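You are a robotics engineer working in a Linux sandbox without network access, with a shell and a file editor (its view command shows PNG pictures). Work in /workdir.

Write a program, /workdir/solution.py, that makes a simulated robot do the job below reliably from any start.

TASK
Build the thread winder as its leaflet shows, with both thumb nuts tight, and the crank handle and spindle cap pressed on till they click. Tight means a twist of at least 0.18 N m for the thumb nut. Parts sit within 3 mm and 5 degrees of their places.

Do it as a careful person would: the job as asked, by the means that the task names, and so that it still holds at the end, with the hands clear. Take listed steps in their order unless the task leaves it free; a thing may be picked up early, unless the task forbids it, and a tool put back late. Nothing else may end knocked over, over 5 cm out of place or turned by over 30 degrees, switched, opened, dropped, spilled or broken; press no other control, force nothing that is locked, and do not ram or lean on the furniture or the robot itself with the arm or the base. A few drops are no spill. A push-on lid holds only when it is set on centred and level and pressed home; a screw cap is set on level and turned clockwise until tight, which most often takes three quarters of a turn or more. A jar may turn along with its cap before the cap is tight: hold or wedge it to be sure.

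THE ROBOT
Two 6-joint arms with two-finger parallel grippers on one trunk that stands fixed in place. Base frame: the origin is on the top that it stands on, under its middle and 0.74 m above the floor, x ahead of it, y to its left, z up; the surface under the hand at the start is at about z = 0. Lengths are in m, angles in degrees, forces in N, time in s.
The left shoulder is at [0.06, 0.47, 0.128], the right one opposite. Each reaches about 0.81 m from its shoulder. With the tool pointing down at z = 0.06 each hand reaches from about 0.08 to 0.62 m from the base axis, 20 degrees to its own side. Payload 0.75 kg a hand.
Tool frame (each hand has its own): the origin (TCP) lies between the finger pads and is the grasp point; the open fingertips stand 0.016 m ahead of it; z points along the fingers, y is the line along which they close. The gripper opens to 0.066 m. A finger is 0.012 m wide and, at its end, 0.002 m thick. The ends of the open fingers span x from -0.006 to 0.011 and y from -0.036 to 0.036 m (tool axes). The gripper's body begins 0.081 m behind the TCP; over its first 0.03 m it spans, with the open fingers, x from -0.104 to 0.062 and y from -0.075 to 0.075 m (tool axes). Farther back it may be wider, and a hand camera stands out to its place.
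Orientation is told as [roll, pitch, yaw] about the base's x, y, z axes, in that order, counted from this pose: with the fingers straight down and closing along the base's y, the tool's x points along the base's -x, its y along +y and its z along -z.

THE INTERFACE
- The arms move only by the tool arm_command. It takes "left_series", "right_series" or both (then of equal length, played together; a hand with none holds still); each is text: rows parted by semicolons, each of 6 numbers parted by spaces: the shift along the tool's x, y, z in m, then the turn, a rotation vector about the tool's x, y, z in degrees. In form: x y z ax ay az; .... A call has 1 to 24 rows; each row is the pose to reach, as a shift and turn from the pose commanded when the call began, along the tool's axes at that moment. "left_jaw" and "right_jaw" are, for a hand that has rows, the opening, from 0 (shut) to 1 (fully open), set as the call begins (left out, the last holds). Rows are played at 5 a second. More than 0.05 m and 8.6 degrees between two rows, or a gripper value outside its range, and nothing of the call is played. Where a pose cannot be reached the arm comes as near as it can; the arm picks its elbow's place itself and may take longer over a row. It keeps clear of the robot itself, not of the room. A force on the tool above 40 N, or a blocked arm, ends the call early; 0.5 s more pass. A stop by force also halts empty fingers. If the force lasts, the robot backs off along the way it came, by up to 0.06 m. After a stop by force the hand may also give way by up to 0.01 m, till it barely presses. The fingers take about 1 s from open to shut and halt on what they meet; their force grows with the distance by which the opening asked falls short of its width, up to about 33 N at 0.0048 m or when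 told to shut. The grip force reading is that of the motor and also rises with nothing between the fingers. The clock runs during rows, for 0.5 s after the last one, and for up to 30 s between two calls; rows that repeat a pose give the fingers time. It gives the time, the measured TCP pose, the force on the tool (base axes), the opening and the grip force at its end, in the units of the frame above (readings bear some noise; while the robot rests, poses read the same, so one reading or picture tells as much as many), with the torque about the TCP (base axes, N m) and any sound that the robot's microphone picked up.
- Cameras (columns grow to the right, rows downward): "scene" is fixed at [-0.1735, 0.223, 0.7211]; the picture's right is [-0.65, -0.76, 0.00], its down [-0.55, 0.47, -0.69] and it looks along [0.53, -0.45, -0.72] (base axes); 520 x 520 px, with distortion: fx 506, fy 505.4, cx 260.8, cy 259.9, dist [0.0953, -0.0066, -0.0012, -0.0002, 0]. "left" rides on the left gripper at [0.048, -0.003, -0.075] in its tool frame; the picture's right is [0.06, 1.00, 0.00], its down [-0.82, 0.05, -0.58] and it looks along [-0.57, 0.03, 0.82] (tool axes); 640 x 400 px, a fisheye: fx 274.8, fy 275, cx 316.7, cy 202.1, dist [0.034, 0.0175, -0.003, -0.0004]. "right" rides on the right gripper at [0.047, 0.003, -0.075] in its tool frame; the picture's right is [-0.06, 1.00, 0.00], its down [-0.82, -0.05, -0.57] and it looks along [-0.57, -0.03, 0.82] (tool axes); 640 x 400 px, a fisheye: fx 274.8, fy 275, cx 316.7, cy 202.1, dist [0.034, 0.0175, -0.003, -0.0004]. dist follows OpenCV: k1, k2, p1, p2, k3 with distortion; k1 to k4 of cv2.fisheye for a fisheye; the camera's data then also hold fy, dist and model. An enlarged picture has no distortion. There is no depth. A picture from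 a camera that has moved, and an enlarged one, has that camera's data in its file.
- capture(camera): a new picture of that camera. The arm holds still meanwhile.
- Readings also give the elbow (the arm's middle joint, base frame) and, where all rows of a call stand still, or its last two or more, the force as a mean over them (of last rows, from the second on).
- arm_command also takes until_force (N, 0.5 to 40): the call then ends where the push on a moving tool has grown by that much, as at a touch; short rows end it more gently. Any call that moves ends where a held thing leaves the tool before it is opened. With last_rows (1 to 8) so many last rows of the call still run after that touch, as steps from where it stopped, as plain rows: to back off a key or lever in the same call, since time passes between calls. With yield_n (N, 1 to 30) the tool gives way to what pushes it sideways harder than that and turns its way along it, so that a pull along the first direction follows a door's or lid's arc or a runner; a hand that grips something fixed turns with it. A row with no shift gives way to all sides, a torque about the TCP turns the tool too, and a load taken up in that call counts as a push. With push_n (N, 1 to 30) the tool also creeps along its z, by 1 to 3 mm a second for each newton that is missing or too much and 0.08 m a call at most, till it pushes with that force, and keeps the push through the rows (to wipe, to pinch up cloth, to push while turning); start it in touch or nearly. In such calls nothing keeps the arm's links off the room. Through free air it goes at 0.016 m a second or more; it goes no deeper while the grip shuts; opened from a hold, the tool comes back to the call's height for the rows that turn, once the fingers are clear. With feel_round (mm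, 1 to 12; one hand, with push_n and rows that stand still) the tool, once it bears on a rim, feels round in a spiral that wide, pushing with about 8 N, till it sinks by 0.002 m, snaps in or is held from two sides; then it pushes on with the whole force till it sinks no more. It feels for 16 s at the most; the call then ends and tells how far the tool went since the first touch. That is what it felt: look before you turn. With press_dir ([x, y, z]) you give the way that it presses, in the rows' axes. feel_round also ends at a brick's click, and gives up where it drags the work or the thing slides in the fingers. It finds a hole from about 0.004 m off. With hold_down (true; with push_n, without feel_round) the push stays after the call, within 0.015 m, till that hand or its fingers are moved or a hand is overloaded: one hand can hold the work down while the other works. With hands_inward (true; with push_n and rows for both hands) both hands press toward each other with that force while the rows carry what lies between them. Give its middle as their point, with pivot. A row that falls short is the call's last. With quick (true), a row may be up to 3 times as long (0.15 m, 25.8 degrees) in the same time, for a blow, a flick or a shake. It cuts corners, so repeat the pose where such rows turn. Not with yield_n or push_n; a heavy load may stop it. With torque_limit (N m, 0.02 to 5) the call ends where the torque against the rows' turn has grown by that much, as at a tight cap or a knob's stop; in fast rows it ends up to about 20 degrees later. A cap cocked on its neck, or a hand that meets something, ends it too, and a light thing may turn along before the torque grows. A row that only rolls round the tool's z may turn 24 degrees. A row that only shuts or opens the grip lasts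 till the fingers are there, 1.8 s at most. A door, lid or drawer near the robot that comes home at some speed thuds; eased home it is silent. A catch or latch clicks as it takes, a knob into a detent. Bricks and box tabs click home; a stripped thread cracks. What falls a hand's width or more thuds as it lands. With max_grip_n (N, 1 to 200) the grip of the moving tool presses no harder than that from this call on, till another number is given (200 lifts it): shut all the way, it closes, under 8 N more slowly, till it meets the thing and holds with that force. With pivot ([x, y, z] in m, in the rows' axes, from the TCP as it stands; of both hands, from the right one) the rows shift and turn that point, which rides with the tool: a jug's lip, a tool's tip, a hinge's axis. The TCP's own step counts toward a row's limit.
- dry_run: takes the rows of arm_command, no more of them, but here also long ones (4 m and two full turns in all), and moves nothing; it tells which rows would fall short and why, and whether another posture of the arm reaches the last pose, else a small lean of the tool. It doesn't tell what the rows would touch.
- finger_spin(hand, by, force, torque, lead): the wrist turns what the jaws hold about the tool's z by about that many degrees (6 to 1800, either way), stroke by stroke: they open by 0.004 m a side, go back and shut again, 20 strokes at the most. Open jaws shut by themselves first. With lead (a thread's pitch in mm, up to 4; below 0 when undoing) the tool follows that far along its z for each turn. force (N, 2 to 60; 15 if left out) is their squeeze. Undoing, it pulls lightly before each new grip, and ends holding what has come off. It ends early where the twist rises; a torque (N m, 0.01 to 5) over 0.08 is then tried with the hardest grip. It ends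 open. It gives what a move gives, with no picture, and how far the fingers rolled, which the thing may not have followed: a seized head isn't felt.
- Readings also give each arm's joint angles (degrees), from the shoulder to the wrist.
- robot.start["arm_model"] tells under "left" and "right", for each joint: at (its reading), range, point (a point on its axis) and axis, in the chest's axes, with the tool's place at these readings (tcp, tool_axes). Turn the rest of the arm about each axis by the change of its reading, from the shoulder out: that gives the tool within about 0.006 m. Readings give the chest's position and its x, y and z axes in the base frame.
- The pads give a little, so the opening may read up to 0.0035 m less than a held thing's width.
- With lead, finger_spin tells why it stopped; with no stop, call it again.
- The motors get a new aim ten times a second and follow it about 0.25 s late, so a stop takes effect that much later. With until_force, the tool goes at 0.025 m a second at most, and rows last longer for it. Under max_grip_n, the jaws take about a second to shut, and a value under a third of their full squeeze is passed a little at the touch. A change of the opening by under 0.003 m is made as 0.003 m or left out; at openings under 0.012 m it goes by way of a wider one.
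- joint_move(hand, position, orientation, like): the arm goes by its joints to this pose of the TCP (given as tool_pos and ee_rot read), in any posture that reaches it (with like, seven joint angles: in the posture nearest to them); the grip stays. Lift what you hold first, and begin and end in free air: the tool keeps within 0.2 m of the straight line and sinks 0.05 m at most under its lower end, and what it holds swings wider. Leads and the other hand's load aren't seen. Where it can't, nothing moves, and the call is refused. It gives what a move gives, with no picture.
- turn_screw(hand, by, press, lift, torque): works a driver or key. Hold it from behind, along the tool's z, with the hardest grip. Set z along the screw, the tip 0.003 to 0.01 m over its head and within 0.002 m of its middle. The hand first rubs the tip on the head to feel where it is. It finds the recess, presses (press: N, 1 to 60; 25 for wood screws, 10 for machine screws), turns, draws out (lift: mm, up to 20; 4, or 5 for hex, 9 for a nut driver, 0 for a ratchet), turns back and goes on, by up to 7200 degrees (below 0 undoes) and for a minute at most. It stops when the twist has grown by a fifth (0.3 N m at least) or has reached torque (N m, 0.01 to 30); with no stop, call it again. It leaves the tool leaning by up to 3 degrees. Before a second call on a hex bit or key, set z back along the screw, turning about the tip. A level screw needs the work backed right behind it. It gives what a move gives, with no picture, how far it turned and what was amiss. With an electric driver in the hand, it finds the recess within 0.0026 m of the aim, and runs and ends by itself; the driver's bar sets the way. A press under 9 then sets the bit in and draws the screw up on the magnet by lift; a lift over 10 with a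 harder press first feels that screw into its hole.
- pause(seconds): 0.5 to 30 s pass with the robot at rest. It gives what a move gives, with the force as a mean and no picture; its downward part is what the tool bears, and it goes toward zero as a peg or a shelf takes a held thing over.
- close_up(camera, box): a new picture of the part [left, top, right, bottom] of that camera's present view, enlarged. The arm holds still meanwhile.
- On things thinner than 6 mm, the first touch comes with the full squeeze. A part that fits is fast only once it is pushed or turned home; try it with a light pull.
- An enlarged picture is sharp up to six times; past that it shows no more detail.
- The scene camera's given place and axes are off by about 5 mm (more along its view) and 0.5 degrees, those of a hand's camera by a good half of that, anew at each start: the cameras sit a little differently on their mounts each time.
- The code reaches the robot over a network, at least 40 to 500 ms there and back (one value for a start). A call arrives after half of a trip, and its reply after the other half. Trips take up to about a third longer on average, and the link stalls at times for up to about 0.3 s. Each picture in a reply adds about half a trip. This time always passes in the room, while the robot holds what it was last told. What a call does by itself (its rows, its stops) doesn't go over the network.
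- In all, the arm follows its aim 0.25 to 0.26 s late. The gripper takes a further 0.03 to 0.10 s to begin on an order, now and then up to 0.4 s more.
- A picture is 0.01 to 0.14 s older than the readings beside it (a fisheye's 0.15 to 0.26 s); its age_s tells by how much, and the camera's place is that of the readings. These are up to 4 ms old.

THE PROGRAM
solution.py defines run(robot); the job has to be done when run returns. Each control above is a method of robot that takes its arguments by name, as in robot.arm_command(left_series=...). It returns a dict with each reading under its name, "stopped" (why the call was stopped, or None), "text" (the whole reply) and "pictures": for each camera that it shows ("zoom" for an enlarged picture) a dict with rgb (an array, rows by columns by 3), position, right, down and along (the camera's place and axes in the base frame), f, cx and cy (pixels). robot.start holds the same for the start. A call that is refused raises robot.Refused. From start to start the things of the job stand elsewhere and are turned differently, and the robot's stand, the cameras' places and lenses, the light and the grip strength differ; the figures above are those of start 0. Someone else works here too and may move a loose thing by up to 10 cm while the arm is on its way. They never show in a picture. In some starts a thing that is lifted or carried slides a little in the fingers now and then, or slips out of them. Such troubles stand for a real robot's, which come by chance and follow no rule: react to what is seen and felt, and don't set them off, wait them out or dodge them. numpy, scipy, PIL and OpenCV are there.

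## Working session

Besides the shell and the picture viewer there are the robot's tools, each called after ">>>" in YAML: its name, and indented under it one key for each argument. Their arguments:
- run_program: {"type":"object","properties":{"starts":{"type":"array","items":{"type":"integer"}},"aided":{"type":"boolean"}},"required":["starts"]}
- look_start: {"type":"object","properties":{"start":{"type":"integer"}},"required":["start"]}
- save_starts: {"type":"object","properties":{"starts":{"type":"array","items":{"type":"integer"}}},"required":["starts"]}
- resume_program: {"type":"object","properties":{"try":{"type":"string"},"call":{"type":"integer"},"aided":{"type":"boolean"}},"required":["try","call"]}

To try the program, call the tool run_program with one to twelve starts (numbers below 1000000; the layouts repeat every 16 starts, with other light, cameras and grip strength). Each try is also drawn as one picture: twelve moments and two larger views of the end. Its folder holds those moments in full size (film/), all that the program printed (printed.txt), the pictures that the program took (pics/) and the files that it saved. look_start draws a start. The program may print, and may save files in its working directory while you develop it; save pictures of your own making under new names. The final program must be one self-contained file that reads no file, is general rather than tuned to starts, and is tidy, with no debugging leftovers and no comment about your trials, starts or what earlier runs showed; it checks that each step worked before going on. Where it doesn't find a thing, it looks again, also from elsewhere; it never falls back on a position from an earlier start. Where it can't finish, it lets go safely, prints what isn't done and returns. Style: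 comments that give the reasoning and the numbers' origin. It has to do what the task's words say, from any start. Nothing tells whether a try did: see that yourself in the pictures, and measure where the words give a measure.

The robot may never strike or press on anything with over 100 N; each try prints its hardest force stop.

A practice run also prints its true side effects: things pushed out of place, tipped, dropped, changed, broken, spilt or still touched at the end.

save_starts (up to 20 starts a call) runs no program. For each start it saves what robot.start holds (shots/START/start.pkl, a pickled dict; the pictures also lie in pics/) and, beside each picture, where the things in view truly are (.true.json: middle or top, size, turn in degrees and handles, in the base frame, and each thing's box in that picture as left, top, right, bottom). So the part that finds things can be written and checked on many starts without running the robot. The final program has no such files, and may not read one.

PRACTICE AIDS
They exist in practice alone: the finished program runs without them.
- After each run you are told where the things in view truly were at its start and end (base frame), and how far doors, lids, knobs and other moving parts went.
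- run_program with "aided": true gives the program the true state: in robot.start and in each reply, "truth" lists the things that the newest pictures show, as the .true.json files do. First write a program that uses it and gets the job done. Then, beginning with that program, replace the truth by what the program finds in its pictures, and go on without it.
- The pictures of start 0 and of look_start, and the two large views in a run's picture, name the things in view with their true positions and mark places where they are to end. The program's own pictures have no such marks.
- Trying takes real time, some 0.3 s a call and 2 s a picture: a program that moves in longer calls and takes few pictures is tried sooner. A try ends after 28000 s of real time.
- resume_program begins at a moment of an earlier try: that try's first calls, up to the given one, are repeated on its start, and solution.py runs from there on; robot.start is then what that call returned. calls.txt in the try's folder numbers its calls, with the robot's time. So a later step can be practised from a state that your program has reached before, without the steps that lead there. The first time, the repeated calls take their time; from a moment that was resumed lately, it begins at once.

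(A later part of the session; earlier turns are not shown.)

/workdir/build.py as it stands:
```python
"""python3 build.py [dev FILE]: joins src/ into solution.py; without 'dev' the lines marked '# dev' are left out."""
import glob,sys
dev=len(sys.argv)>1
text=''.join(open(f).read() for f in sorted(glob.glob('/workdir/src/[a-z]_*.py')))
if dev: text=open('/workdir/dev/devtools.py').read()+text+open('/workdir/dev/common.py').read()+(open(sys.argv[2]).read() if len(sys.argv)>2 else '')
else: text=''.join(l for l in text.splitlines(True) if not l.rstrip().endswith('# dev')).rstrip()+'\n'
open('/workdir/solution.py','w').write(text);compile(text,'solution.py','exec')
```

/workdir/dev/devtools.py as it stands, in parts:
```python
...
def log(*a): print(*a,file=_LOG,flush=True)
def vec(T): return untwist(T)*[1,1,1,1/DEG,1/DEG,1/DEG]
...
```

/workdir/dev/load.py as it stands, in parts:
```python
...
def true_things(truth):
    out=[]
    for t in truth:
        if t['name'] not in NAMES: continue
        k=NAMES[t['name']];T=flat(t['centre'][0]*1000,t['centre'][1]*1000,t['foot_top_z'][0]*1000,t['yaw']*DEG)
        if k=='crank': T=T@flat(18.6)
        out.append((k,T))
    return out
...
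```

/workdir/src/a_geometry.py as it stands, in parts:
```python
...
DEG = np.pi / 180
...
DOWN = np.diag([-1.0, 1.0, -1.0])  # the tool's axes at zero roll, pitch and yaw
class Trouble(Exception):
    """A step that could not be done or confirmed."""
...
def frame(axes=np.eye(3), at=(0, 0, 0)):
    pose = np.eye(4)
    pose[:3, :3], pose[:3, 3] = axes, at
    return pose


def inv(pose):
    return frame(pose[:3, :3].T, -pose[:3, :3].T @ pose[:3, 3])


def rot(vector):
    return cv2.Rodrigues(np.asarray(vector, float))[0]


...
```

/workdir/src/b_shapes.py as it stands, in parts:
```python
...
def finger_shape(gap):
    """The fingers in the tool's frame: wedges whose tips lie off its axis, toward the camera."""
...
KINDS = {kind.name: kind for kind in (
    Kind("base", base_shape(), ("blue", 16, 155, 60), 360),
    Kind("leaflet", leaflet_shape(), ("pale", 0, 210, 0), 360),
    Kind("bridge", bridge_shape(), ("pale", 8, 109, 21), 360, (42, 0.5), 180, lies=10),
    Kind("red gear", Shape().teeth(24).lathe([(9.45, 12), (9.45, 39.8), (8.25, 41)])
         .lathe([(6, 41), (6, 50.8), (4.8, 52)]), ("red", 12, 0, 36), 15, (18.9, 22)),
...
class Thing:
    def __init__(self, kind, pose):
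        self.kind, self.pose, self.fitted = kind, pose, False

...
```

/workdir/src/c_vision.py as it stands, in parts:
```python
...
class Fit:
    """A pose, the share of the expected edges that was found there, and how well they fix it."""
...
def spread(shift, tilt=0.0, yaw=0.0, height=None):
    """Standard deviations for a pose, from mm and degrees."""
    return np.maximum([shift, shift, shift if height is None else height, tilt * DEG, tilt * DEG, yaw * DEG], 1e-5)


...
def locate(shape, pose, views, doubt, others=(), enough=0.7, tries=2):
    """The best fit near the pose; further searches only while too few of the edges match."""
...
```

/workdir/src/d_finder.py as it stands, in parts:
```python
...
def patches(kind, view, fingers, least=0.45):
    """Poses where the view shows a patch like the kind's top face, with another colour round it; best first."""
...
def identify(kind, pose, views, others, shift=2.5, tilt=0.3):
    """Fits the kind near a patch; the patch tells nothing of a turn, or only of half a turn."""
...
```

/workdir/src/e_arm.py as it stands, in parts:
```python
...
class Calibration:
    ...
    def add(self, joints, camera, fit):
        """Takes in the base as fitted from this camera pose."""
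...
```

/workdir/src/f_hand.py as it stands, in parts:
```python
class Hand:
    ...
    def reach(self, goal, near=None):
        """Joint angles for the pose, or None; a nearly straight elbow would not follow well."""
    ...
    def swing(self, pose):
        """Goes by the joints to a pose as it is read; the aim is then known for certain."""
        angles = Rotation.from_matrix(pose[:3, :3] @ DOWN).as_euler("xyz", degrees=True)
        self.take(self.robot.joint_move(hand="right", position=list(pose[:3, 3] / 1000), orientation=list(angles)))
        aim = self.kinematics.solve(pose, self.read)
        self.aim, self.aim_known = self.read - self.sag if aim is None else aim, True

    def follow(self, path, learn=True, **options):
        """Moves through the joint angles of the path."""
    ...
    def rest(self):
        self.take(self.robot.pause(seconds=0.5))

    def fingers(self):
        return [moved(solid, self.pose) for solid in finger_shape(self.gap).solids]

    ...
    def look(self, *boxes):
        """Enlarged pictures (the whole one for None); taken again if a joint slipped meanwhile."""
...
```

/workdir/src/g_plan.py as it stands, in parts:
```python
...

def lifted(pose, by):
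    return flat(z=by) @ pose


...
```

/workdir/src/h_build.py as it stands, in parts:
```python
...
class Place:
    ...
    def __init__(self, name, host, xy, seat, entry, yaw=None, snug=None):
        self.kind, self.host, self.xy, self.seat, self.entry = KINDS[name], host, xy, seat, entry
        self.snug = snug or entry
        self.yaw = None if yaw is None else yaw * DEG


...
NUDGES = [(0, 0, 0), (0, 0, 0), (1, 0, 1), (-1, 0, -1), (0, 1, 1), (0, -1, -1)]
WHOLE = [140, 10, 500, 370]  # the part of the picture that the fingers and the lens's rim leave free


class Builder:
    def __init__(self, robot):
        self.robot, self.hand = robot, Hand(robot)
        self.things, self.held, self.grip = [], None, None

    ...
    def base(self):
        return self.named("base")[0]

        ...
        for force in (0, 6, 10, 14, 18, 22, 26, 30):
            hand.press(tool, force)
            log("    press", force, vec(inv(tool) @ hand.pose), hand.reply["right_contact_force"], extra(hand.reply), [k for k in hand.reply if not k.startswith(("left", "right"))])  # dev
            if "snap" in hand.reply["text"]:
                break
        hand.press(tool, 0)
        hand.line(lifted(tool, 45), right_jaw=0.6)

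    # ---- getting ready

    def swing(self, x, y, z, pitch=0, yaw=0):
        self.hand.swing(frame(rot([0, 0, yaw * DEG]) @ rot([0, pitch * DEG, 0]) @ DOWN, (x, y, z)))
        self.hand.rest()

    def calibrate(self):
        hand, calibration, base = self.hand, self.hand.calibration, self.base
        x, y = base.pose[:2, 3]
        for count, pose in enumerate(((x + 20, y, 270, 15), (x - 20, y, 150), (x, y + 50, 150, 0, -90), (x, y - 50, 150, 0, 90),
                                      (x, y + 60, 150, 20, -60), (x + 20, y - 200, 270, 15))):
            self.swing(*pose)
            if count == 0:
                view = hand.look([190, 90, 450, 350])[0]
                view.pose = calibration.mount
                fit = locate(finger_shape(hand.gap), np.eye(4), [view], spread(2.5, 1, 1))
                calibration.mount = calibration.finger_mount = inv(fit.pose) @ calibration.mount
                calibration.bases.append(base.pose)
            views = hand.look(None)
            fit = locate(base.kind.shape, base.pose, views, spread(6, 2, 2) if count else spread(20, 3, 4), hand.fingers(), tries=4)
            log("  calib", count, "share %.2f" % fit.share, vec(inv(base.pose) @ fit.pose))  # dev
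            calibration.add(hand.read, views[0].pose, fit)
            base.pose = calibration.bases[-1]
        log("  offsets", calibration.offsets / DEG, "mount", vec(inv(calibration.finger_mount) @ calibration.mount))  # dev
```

View /tmp/a.png

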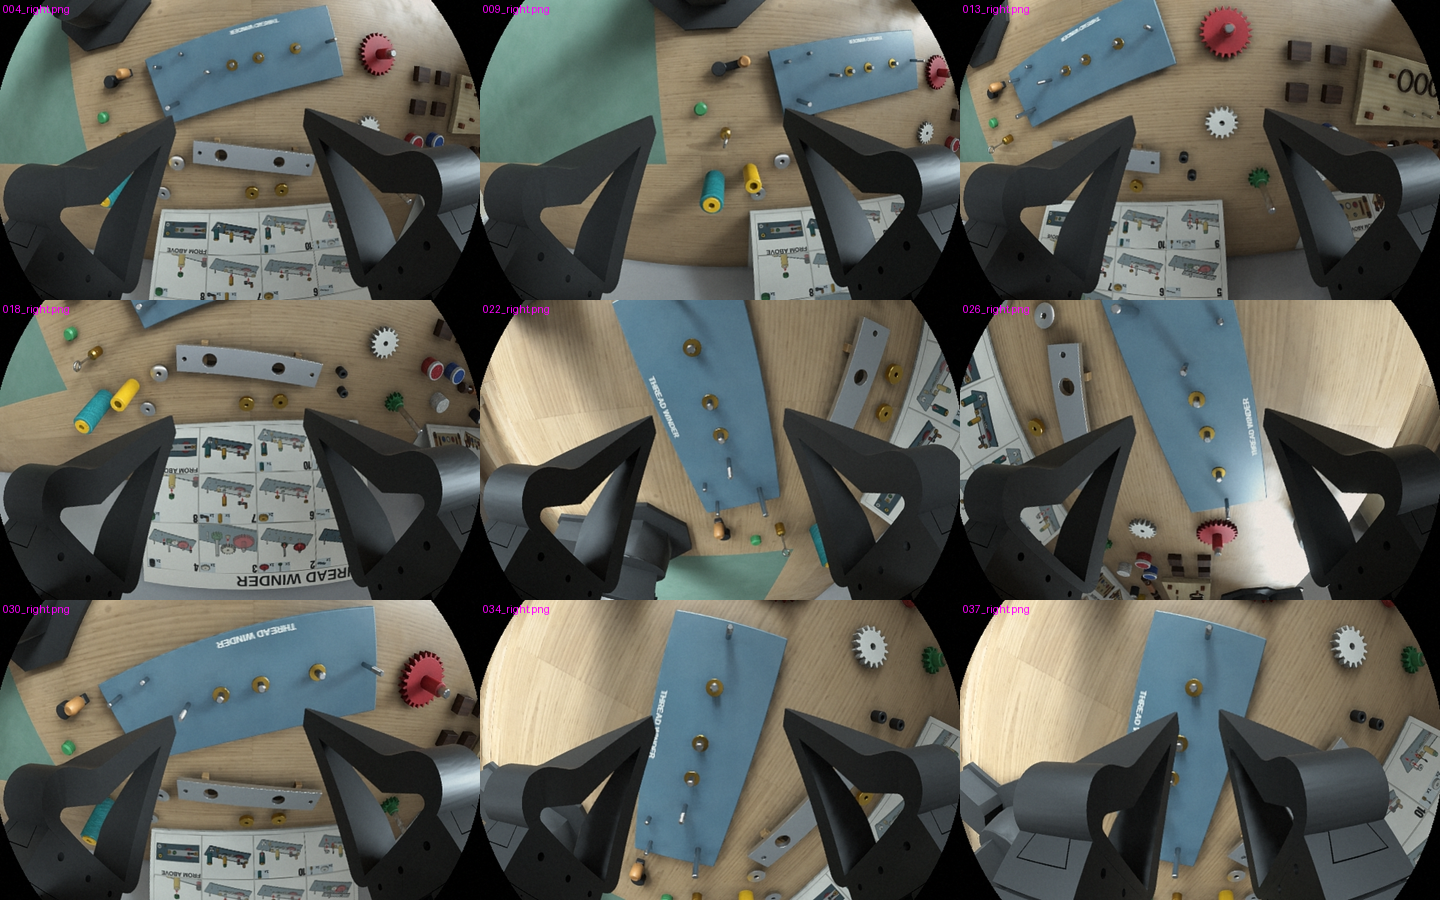

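```bash
cd /workdir; cp -r src /tmp/src_bak1; python3 - <<'E'
import re
s=open('src/h_build.py').read()
i=s.index('    # ---- getting ready')
s=s[:i]+'''    # ---- getting ready

    def calibrate(self):
        """Finds the base, and calibrates the arm on views of it from all sides."""
        hand, calibration = self.hand, self.hand.calibration
        for lookout in LOOKOUTS:
            hand.swing(posed(*lookout))
            if lookout is LOOKOUTS[0]:
                view = hand.look(FINGERS)[0]
                view.pose = calibration.mount
                fit = locate(finger_shape(hand.gap), np.eye(4), [view], spread(2.5, 1, 1), tries=3)
                log("  fingers", fit.share, vec(fit.pose))  # dev
                calibration.mount = calibration.finger_mount = inv(fit.pose) @ calibration.mount
            views, kind = hand.look(None), KINDS["base"]
            fits = [identify(kind, pose, views, hand.fingers(), 8, 3) for _, pose in patches(kind, views[0], hand.fingers(), 0.3)[:2]]
            fit = max(fits, key=lambda f: f.share, default=Fit(None))
            log("  base", [round(f.share, 2) for f in fits])  # dev
            if fit.share > 0.55:
                break
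        else:
            raise Trouble("the base is nowhere to be seen")
        calibration.bases.append(fit.pose)
        calibration.add(hand.read, views[0].pose, fit)
        x, y = calibration.bases[-1][:2, 3]
        for lookout in ((x - 20, y, 150), (x, y + 50, 150, 0, -90), (x, y - 50, 150, 0, 90), (x, y + 60, 150, 20, -60),
                        (x + 20, y - 200, 270, 15)):
            hand.swing(posed(*lookout))
            views = hand.look(None)
            fit = locate(kind.shape, calibration.bases[-1], views, spread(6, 2, 2), hand.fingers(), tries=4)
            log("  calib share %.2f" % fit.share, vec(inv(calibration.bases[-1]) @ fit.pose))  # dev
            if fit.share > 0.5:
                calibration.add(hand.read, views[0].pose, fit)
        self.things = [Thing(kind, calibration.bases[-1], True)]
        log("  offsets", calibration.offsets / DEG, "mount", vec(inv(calibration.finger_mount) @ calibration.mount))  # dev
'''
s=s.replace('''WHOLE = [140, 10, 500, 370]  # the part of the picture that the fingers and the lens's rim leave free
''','''FINGERS = [190, 90, 450, 350]  # the part of the picture that shows them
# The open fingers leave a strip of table free that is 210 wide from this height; the strips cover the arm's reach.
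LOOKOUTS = [(270, -220, 270, 15), (270, -450, 270, 15), (270, -20, 250, 10), (330, -220, 250, -10)]
''')
open('src/h_build.py','w').write(s)
s=open('src/g_plan.py').read()
s=s.replace('''def lifted(pose, by):''','''def posed(x, y, z, pitch=0, yaw=0):
    """A pose of the tool, with the angles in degrees."""
    return frame(rot([0, 0, yaw * DEG]) @ rot([0, pitch * DEG, 0]) @ DOWN, (x, y, z))


def lifted(pose, by):''')
open('src/g_plan.py','w').write(s)
s=open('src/b_shapes.py').read()
s=s.replace('''    def __init__(self, kind, pose):
        self.kind, self.pose, self.fitted = kind, pose, False''','''    def __init__(self, kind, pose, fitted=False):
        self.kind, self.pose, self.fitted = kind, pose, fitted''')
open('src/b_shapes.py','w').write(s)
s=open('src/f_hand.py').read()
s=s.replace('''        self.aim, self.aim_known = self.read - self.sag if aim is None else aim, True
''','''        self.aim, self.aim_known = self.read - self.sag if aim is None else aim, True
        self.rest()
''')
open('src/f_hand.py','w').write(s)
E
cat > dev/r2.py <<'E'
def run(robot):
    robot.joint_move(hand='left',position=[0.2,0.4,0.28],orientation=[0,0,0])
    b=Builder(robot);h=b.hand;b.calibrate();log('cpu',time.process_time())
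    out={'truth':robot.start['truth'],'base':b.base.pose,'shots':[],'start':{k:v for k,v in robot.start.items()},'cal':{k:v for k,v in h.calibration.__dict__.items() if k!='kinematics'}}
    log('base vs truth',vec(inv(true_things(robot.start['truth'])[0][1])@b.base.pose))
    for l in [LOOKOUTS[1],LOOKOUTS[0],LOOKOUTS[3],LOOKOUTS[2],(330,-60,250,-10,-20),(330,-400,250,-10,10)]:
        h.swing(posed(*l))
        views=h.look(None,[140,0,500,360],[190,0,450,260],[190,140,450,400])
        out['shots'].append((l,[dict(v.__dict__,cache={}) for v in views],h.fingers()))
    pickle.dump(out,open('survey.pkl','wb'))
E
python3 build.py dev dev/r2.py; df -h /workdir | tail -1
```

```text
/dev/vda        252G  3.5G   78G   5% /
```

>>> run_program:
  starts: [48,49,50,51,52,53,54,55]
  aided: true

```text
start 48: the program ran to its end; ended at 67 s after 69 calls; force stops 0; side effects: none; picture: runs/037_start48/film.png
truly, at the start (base frame, m): winder base middle [0.246, -0.223, 0.033], turned -101.0 degrees; large red gear middle [0.157, 0.03, 0.026], turned -95.0 degrees; white gear middle [0.327, 0.009, 0.006], turned -65.0 degrees; green spindle gear middle [0.442, 0.055, 0.05], turned -77.0 degrees; bridge plate middle [0.389, -0.218, 0.014], turned -87.0 degrees; spacer sleeve middle [0.363, -0.074, 0.009], turned -73.0 degrees; spacer sleeve middle [0.388, 0.004, 0.009], turned -67.0 degrees; empty yellow core middle [0.266, -0.422, 0.031], turned -99.0 degrees; thread guide middle [0.365, -0.382, 0.036], turned -119.0 degrees; tension disc middle [0.454, -0.262, 0.005], turned -91.0 degrees; tension disc middle [0.375, -0.466, 0.005], turned -123.0 degrees; teal thread spool middle [0.453, -0.486, 0.046], turned -101.0 degrees; thumb nut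 middle [0.411, -0.051, 0.007], turned 81.0 degrees; thumb nut middle [0.452, -0.197, 0.007], turned 90.0 degrees; crank handle middle [0.218, -0.508, 0.019], turned -63.0 degrees; spindle cap middle [0.197, -0.446, 0.008], turned 109.0 degrees
truly, at the end (base frame, m): winder base middle [0.246, -0.223, 0.033], turned -101.0 degrees; large red gear middle [0.157, 0.03, 0.026], turned -95.0 degrees; white gear middle [0.327, 0.009, 0.006], turned -65.0 degrees; green spindle gear middle [0.442, 0.055, 0.05], turned -77.0 degrees; bridge plate middle [0.389, -0.218, 0.014], turned -87.0 degrees; spacer sleeve middle [0.363, -0.074, 0.009], turned -73.0 degrees; spacer sleeve middle [0.388, 0.004, 0.009], turned -67.0 degrees; empty yellow core middle [0.266, -0.422, 0.031], turned -99.0 degrees; thread guide middle [0.365, -0.382, 0.036], turned -119.0 degrees; tension disc middle [0.454, -0.262, 0.005], turned -91.0 degrees; tension disc middle [0.375, -0.466, 0.005], turned -123.0 degrees; teal thread spool middle [0.453, -0.486, 0.046], turned -101.0 degrees; thumb nut middle [0.411, -0.051, 0.007], turned 81.0 degrees; thumb nut middle [0.452, -0.197, 0.007], turned 90.0 degrees; crank handle middle [0.218, -0.508, 0.019], turned -63.0 degrees; spindle cap middle [0.197, -0.446, 0.008], turned 109.0 degrees

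start 49: the program ran to its end; ended at 58 s after 71 calls; force stops 0; side effects: none; picture: runs/037_start49/film.png
truly, at the start (base frame, m): winder base middle [0.232, -0.229, 0.033], turned -86.0 degrees; large red gear middle [0.237, 0.024, 0.026], turned -104.0 degrees; white gear middle [0.374, 0.034, 0.006], turned -97.0 degrees; green spindle gear middle [0.447, 0.041, 0.05], turned -57.0 degrees; bridge plate middle [0.355, -0.207, 0.014], turned -91.0 degrees; spacer sleeve middle [0.372, -0.061, 0.009], turned -96.0 degrees; spacer sleeve middle [0.453, -0.026, 0.009], turned -95.0 degrees; empty yellow core middle [0.388, -0.411, 0.031], turned -66.0 degrees; thread guide middle [0.329, -0.429, 0.036], turned -60.0 degrees; tension disc middle [0.393, -0.353, 0.005], turned -89.0 degrees; tension disc middle [0.439, -0.303, 0.005], turned -105.0 degrees; teal thread spool middle [0.34, -0.535, 0.046], turned -123.0 degrees; thumb nut middle [0.414, -0.104, 0.007], turned 96.0 degrees; thumb nut middle [0.456, -0.207, 0.007], turned 106.0 degrees; crank handle middle [0.115, -0.337, 0.019], turned -62.0 degrees; spindle cap middle [0.262, -0.494, 0.008], turned 117.0 degrees
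truly, at the end (base frame, m): winder base middle [0.232, -0.229, 0.033], turned -86.0 degrees; large red gear middle [0.237, 0.024, 0.026], turned -104.0 degrees; white gear middle [0.374, 0.034, 0.006], turned -97.0 degrees; green spindle gear middle [0.447, 0.041, 0.05], turned -57.0 degrees; bridge plate middle [0.355, -0.207, 0.014], turned -91.0 degrees; spacer sleeve middle [0.372, -0.061, 0.009], turned -96.0 degrees; spacer sleeve middle [0.453, -0.026, 0.009], turned -95.0 degrees; empty yellow core middle [0.388, -0.411, 0.031], turned -66.0 degrees; thread guide middle [0.329, -0.429, 0.036], turned -60.0 degrees; tension disc middle [0.393, -0.353, 0.005], turned -89.0 degrees; tension disc middle [0.439, -0.303, 0.005], turned -105.0 degrees; teal thread spool middle [0.34, -0.535, 0.046], turned -123.0 degrees; thumb nut middle [0.414, -0.104, 0.007], turned 96.0 degrees; thumb nut middle [0.456, -0.207, 0.007], turned 106.0 degrees; crank handle middle [0.115, -0.337, 0.019], turned -62.0 degrees; spindle cap middle [0.262, -0.494, 0.008], turned 117.0 degrees

start 50: the program ran to its end; ended at 63 s after 69 calls; force stops 0; side effects: none; picture: runs/037_start50/film.png
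truly, at the start (base frame, m): winder base middle [0.25, -0.224, 0.033], turned -82.0 degrees; large red gear middle [0.239, 0.011, 0.026], turned -89.0 degrees; white gear middle [0.361, 0.005, 0.006], turned -87.0 degrees; green spindle gear middle [0.431, 0.037, 0.05], turned -97.0 degrees; bridge plate middle [0.381, -0.154, 0.014], turned -91.0 degrees; spacer sleeve middle [0.442, -0.032, 0.009], turned -100.0 degrees; spacer sleeve middle [0.473, -0.086, 0.009], turned -97.0 degrees; empty yellow core middle [0.317, -0.421, 0.031], turned -110.0 degrees; thread guide middle [0.341, -0.495, 0.036], turned -82.0 degrees; tension disc middle [0.395, -0.373, 0.005], turned -95.0 degrees; tension disc middle [0.433, -0.313, 0.005], turned -97.0 degrees; teal thread spool middle [0.464, -0.412, 0.046], turned -82.0 degrees; thumb nut middle [0.468, -0.125, 0.007], turned 88.0 degrees; thumb nut middle [0.457, -0.194, 0.007], turned 104.0 degrees; crank handle middle [0.197, -0.502, 0.019], turned -86.0 degrees; spindle cap middle [0.263, -0.465, 0.008], turned 91.0 degrees
truly, at the end (base frame, m): winder base middle [0.25, -0.224, 0.033], turned -82.0 degrees; large red gear middle [0.239, 0.011, 0.026], turned -89.0 degrees; white gear middle [0.361, 0.005, 0.006], turned -87.0 degrees; green spindle gear middle [0.431, 0.037, 0.05], turned -97.0 degrees; bridge plate middle [0.381, -0.154, 0.014], turned -91.0 degrees; spacer sleeve middle [0.442, -0.032, 0.009], turned -100.0 degrees; spacer sleeve middle [0.473, -0.086, 0.009], turned -97.0 degrees; empty yellow core middle [0.317, -0.421, 0.031], turned -110.0 degrees; thread guide middle [0.341, -0.495, 0.036], turned -82.0 degrees; tension disc middle [0.395, -0.373, 0.005], turned -95.0 degrees;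 tension disc middle [0.433, -0.313, 0.005], turned -97.0 degrees; teal thread spool middle [0.464, -0.412, 0.046], turned -82.0 degrees; thumb nut middle [0.468, -0.125, 0.007], turned 88.0 degrees; thumb nut middle [0.457, -0.194, 0.007], turned 104.0 degrees; crank handle middle [0.197, -0.502, 0.019], turned -86.0 degrees; spindle cap middle [0.263, -0.465, 0.008], turned 91.0 degrees

start 51: the program ran to its end; ended at 55 s after 69 calls; force stops 0; side effects: none; picture: runs/037_start51/film.png
truly, at the start (base frame, m): winder base middle [0.243, -0.222, 0.033], turned -79.0 degrees; large red gear middle [0.212, 0.0, 0.026], turned -92.0 degrees; white gear middle [0.326, 0.007, 0.006], turned -70.0 degrees; green spindle gear middle [0.463, 0.077, 0.05], turned -59.0 degrees; bridge plate middle [0.399, -0.163, 0.014], turned -88.0 degrees; spacer sleeve middle [0.443, 0.008, 0.009], turned -127.0 degrees; spacer sleeve middle [0.478, -0.071, 0.009], turned -88.0 degrees; empty yellow core middle [0.194, -0.469, 0.031], turned -69.0 degrees; thread guide middle [0.409, -0.462, 0.036], turned -76.0 degrees; tension disc middle [0.467, -0.251, 0.005], turned -77.0 degrees; tension disc middle [0.469, -0.402, 0.005], turned -98.0 degrees; teal thread spool middle [0.379, -0.342, 0.046], turned -54.0 degrees; thumb nut middle [0.464, -0.15, 0.007], turned 81.0 degrees; thumb nut middle [0.472, -0.197, 0.007], turned 87.0 degrees; crank handle middle [0.339, -0.505, 0.019], turned -125.0 degrees; spindle cap middle [0.315, -0.43, 0.008], turned 52.0 degrees
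truly, at the end (base frame, m): winder base middle [0.243, -0.222, 0.033], turned -79.0 degrees; large red gear middle [0.212, 0.0, 0.026], turned -92.0 degrees; white gear middle [0.326, 0.007, 0.006], turned -70.0 degrees; green spindle gear middle [0.463, 0.077, 0.05], turned -59.0 degrees; bridge plate middle [0.399, -0.163, 0.014], turned -88.0 degrees; spacer sleeve middle [0.443, 0.008, 0.009], turned -127.0 degrees; spacer sleeve middle [0.478, -0.071, 0.009], turned -88.0 degrees; empty yellow core middle [0.194, -0.469, 0.031], turned -69.0 degrees; thread guide middle [0.409, -0.462, 0.036], turned -76.0 degrees; tension disc middle [0.467, -0.251, 0.005], turned -77.0 degrees; tension disc middle [0.469, -0.402, 0.005], turned -98.0 degrees; teal thread spool middle [0.379, -0.342, 0.046], turned -54.0 degrees; thumb nut middle [0.464, -0.15, 0.007], turned 81.0 degrees; thumb nut middle [0.472, -0.197, 0.007], turned 87.0 degrees; crank handle middle [0.339, -0.505, 0.019], turned -125.0 degrees; spindle cap middle [0.315, -0.43, 0.008], turned 52.0 degrees

start 52: the program ran to its end; ended at 71 s after 71 calls; force stops 0; side effects: none; picture: runs/037_start52/film.png
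truly, at the start (base frame, m): winder base middle [0.259, -0.235, 0.033], turned -95.0 degrees; large red gear middle [0.213, -0.01, 0.026], turned -105.0 degrees; white gear middle [0.388, 0.006, 0.006], turned -82.0 degrees; green spindle gear middle [0.469, 0.069, 0.05], turned -88.0 degrees; bridge plate middle [0.389, -0.2, 0.014], turned -86.0 degrees; spacer sleeve middle [0.453, -0.009, 0.009], turned -83.0 degrees; spacer sleeve middle [0.33, -0.028, 0.009], turned -56.0 degrees; empty yellow core middle [0.294, -0.457, 0.031], turned -91.0 degrees; thread guide middle [0.421, -0.404, 0.036], turned -55.0 degrees; tension disc middle [0.374, -0.357, 0.005], turned -105.0 degrees; tension disc middle [0.45, -0.34, 0.005], turned -96.0 degrees; teal thread spool middle [0.401, -0.487, 0.046], turned -80.0 degrees; thumb nut middle [0.453, -0.119, 0.007], turned 92.0 degrees; thumb nut middle [0.462, -0.188, 0.007], turned 88.0 degrees; crank handle middle [0.229, -0.479, 0.019], turned -70.0 degrees; spindle cap middle [0.365, -0.413, 0.008], turned 80.0 degrees
truly, at the end (base frame, m): winder base middle [0.259, -0.235, 0.033], turned -95.0 degrees; large red gear middle [0.213, -0.01, 0.026], turned -105.0 degrees; white gear middle [0.388, 0.006, 0.006], turned -82.0 degrees; green spindle gear middle [0.469, 0.069, 0.05], turned -88.0 degrees; bridge plate middle [0.389, -0.2, 0.014], turned -86.0 degrees; spacer sleeve middle [0.453, -0.009, 0.009], turned -83.0 degrees; spacer sleeve middle [0.33, -0.028, 0.009], turned -56.0 degrees; empty yellow core middle [0.294, -0.457, 0.031], turned -91.0 degrees; thread guide middle [0.421, -0.404, 0.036], turned -55.0 degrees; tension disc middle [0.374, -0.357, 0.005], turned -105.0 degrees; tension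 disc middle [0.45, -0.34, 0.005], turned -96.0 degrees; teal thread spool middle [0.401, -0.487, 0.046], turned -80.0 degrees; thumb nut middle [0.453, -0.119, 0.007], turned 92.0 degrees; thumb nut middle [0.462, -0.188, 0.007], turned 88.0 degrees; crank handle middle [0.229, -0.479, 0.019], turned -70.0 degrees; spindle cap middle [0.365, -0.413, 0.008], turned 80.0 degrees

start 53: the program ran to its end; ended at 87 s after 79 calls; force stops 0; side effects: none; picture: runs/037_start53/film.png
truly, at the start (base frame, m): winder base middle [0.238, -0.233, 0.033], turned -95.0 degrees; large red gear middle [0.231, 0.021, 0.026], turned -97.0 degrees; white gear middle [0.389, -0.024, 0.006], turned -114.0 degrees; green spindle gear middle [0.373, 0.077, 0.05], turned -86.0 degrees; bridge plate middle [0.371, -0.196, 0.014], turned -92.0 degrees; spacer sleeve middle [0.461, -0.011, 0.009], turned -93.0 degrees; spacer sleeve middle [0.323, 0.022, 0.009], turned -103.0 degrees; empty yellow core middle [0.255, -0.452, 0.031], turned -92.0 degrees; thread guide middle [0.353, -0.374, 0.036], turned -102.0 degrees; tension disc middle [0.44, -0.289, 0.005], turned -81.0 degrees; tension disc middle [0.383, -0.458, 0.005], turned -112.0 degrees; teal thread spool middle [0.41, -0.403, 0.046], turned -94.0 degrees; thumb nut middle [0.459, -0.131, 0.007], turned 92.0 degrees; thumb nut middle [0.448, -0.219, 0.007], turned 93.0 degrees; crank handle middle [0.186, -0.486, 0.019], turned -117.0 degrees; spindle cap middle [0.299, -0.507, 0.008], turned 79.0 degrees
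truly, at the end (base frame, m): winder base middle [0.238, -0.233, 0.033], turned -95.0 degrees; large red gear middle [0.231, 0.021, 0.026], turned -97.0 degrees; white gear middle [0.389, -0.024, 0.006], turned -114.0 degrees; green spindle gear middle [0.373, 0.077, 0.05], turned -86.0 degrees; bridge plate middle [0.371, -0.196, 0.014], turned -92.0 degrees; spacer sleeve middle [0.461, -0.011, 0.009], turned -93.0 degrees; spacer sleeve middle [0.323, 0.022, 0.009], turned -103.0 degrees; empty yellow core middle [0.255, -0.452, 0.031], turned -92.0 degrees; thread guide middle [0.353, -0.374, 0.036], turned -102.0 degrees; tension disc middle [0.44, -0.289, 0.005], turned -81.0 degrees; tension disc middle [0.383, -0.458, 0.005], turned -112.0 degrees; teal thread spool middle [0.41, -0.403, 0.046], turned -94.0 degrees; thumb nut middle [0.459, -0.131, 0.007], turned 92.0 degrees; thumb nut middle [0.448, -0.219, 0.007], turned 93.0 degrees; crank handle middle [0.186, -0.486, 0.019], turned -117.0 degrees; spindle cap middle [0.299, -0.507, 0.008], turned 79.0 degrees

start 54: the program ran to its end; ended at 88 s after 79 calls; force stops 0; side effects: none; picture: runs/037_start54/film.png
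truly, at the start (base frame, m): winder base middle [0.231, -0.203, 0.033], turned -85.0 degrees; large red gear middle [0.151, 0.032, 0.026], turned -123.0 degrees; white gear middle [0.28, 0.025, 0.006], turned -119.0 degrees; green spindle gear middle [0.435, 0.04, 0.05], turned -94.0 degrees; bridge plate middle [0.374, -0.184, 0.014], turned -102.0 degrees; spacer sleeve middle [0.346, 0.045, 0.009], turned -96.0 degrees; spacer sleeve middle [0.431, -0.034, 0.009], turned -112.0 degrees; empty yellow core middle [0.317, -0.399, 0.031], turned -97.0 degrees; thread guide middle [0.338, -0.446, 0.036], turned -77.0 degrees; tension disc middle [0.463, -0.259, 0.005], turned -92.0 degrees; tension disc middle [0.374, -0.392, 0.005], turned -104.0 degrees; teal thread spool middle [0.438, -0.442, 0.046], turned -123.0 degrees; thumb nut middle [0.462, -0.142, 0.007], turned 88.0 degrees; thumb nut middle [0.448, -0.211, 0.007], turned 96.0 degrees; crank handle middle [0.191, -0.436, 0.019], turned -101.0 degrees; spindle cap middle [0.264, -0.438, 0.008], turned 64.0 degrees
truly, at the end (base frame, m): winder base middle [0.231, -0.203, 0.033], turned -85.0 degrees; large red gear middle [0.151, 0.032, 0.026], turned -123.0 degrees; white gear middle [0.28, 0.025, 0.006], turned -119.0 degrees; green spindle gear middle [0.435, 0.04, 0.05], turned -94.0 degrees; bridge plate middle [0.374, -0.184, 0.014], turned -102.0 degrees; spacer sleeve middle [0.346, 0.045, 0.009], turned -96.0 degrees; spacer sleeve middle [0.431, -0.034, 0.009], turned -112.0 degrees; empty yellow core middle [0.317, -0.399, 0.031], turned -97.0 degrees; thread guide middle [0.338, -0.446, 0.036], turned -77.0 degrees; tension disc middle [0.463, -0.259, 0.005], turned -92.0 degrees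; tension disc middle [0.374, -0.392, 0.005], turned -104.0 degrees; teal thread spool middle [0.438, -0.442, 0.046], turned -123.0 degrees; thumb nut middle [0.462, -0.142, 0.007], turned 88.0 degrees; thumb nut middle [0.448, -0.211, 0.007], turned 96.0 degrees; crank handle middle [0.191, -0.436, 0.019], turned -101.0 degrees; spindle cap middle [0.264, -0.438, 0.008], turned 64.0 degrees

start 55: the program ran to its end; ended at 61 s after 71 calls; force stops 0; side effects: none; picture: runs/037_start55/film.png
truly, at the start (base frame, m): winder base middle [0.221, -0.215, 0.033], turned -75.0 degrees; large red gear middle [0.196, 0.023, 0.026], turned -99.0 degrees; white gear middle [0.336, 0.014, 0.006], turned -100.0 degrees; green spindle gear middle [0.446, 0.085, 0.05], turned -78.0 degrees; bridge plate middle [0.385, -0.201, 0.014], turned -99.0 degrees; spacer sleeve middle [0.433, -0.039, 0.009], turned -102.0 degrees; spacer sleeve middle [0.396, -0.051, 0.009], turned -99.0 degrees; empty yellow core middle [0.414, -0.407, 0.031], turned -93.0 degrees; thread guide middle [0.339, -0.451, 0.036], turned -107.0 degrees; tension disc middle [0.395, -0.347, 0.005], turned -113.0 degrees; tension disc middle [0.463, -0.389, 0.005], turned -82.0 degrees; teal thread spool middle [0.43, -0.474, 0.046], turned -95.0 degrees; thumb nut middle [0.456, -0.149, 0.007], turned 75.0 degrees; thumb nut middle [0.46, -0.207, 0.007], turned 76.0 degrees; crank handle middle [0.226, -0.44, 0.019], turned -76.0 degrees; spindle cap middle [0.296, -0.492, 0.008], turned 86.0 degrees
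truly, at the end (base frame, m): winder base middle [0.221, -0.215, 0.033], turned -75.0 degrees; large red gear middle [0.196, 0.023, 0.026], turned -99.0 degrees; white gear middle [0.336, 0.014, 0.006], turned -100.0 degrees; green spindle gear middle [0.446, 0.085, 0.05], turned -78.0 degrees; bridge plate middle [0.385, -0.201, 0.014], turned -99.0 degrees; spacer sleeve middle [0.433, -0.039, 0.009], turned -102.0 degrees; spacer sleeve middle [0.396, -0.051, 0.009], turned -99.0 degrees; empty yellow core middle [0.414, -0.407, 0.031], turned -93.0 degrees; thread guide middle [0.339, -0.451, 0.036], turned -107.0 degrees; tension disc middle [0.395, -0.347, 0.005], turned -113.0 degrees; tension disc middle [0.463, -0.389, 0.005], turned -82.0 degrees; teal thread spool middle [0.43, -0.474, 0.046], turned -95.0 degrees; thumb nut middle [0.456, -0.149, 0.007], turned 75.0 degrees; thumb nut middle [0.46, -0.207, 0.007], turned 76.0 degrees; crank handle middle [0.226, -0.44, 0.019], turned -76.0 degrees; spindle cap middle [0.296, -0.492, 0.008], turned 86.0 degrees
```

```bash
cd /workdir; for n in 48 49 50 51 52 53 54 55; do echo "-- $n: $(grep -E 'fingers|base \[|calib share' runs/037_start$n/log.txt | sed 's/ \[.\{20,\}//; s/calib share//' | tr '\n' ' ' | tr -s ' ' | cut -c1-90) $(grep -E '^cpu|base vs' runs/037_start$n/log.txt | tr '\n' ' '| tr -s ' ')"; done; ls -la runs/037_start48/survey.pkl
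```

```text
-- 48:  fingers 0.9763779527559056 base 0.78 0.79 0.74 0.81 0.83  cpu 2.678781256 base vs truth [ 3.72 8.45 -0.04 0.02 -0. -1.62] 
-- 49:  fingers 0.9618320610687023 base [np.float64(0.73)] 0.76 0.79 0.82 0.75 0.78  cpu 2.484615069 base vs truth [-11.68 -9.45 -0.07 0.01 -0.01 1.96] 
-- 50:  fingers 0.9562043795620438 base 0.72 0.73 0.73 0.78 0.78  cpu 3.08133672 base vs truth [ 3.18 6.02 -0.15 0. 0.01 -0.09] 
-- 51:  fingers 0.9545454545454546 base [np.float64(0.77)] 0.79 0.80 0.75 0.76 0.79  cpu 2.429516746 base vs truth [ 1.16 1.35 -0.05 0.01 -0. -0.64] 
-- 52:  fingers 0.9699248120300752 base [np.float64(0.8)] 0.76 0.78 0.75 0.77 0.82  cpu 2.507212421 base vs truth [-7.26 -1.72 -0.02 0.01 -0.01 1.02] 
-- 53:  fingers 0.984251968503937 base 0.80 0.83 0.79 0.83 0.89  cpu 2.770104813 base vs truth [ -6.84 -14.21 0.13 0.01 -0.02 1.03] 
-- 54:  fingers 0.9548872180451128 base 0.77 0.74 0.76 0.71 0.81  cpu 2.960943199 base vs truth [ 1.55 -3.03 -0.14 0. 0.01 -0.77] 
-- 55:  fingers 0.9915966386554622 base [np.float64(0.81)] 0.84 0.80 0.79 0.79 0.80  cpu 2.658511494 base vs truth [ 3.42 8.95 -0.02 0.01 -0. -0.9 ] 
-rw-r--r-- 1 agent agent 29099515 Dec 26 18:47 runs/037_start48/survey.pkl
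```

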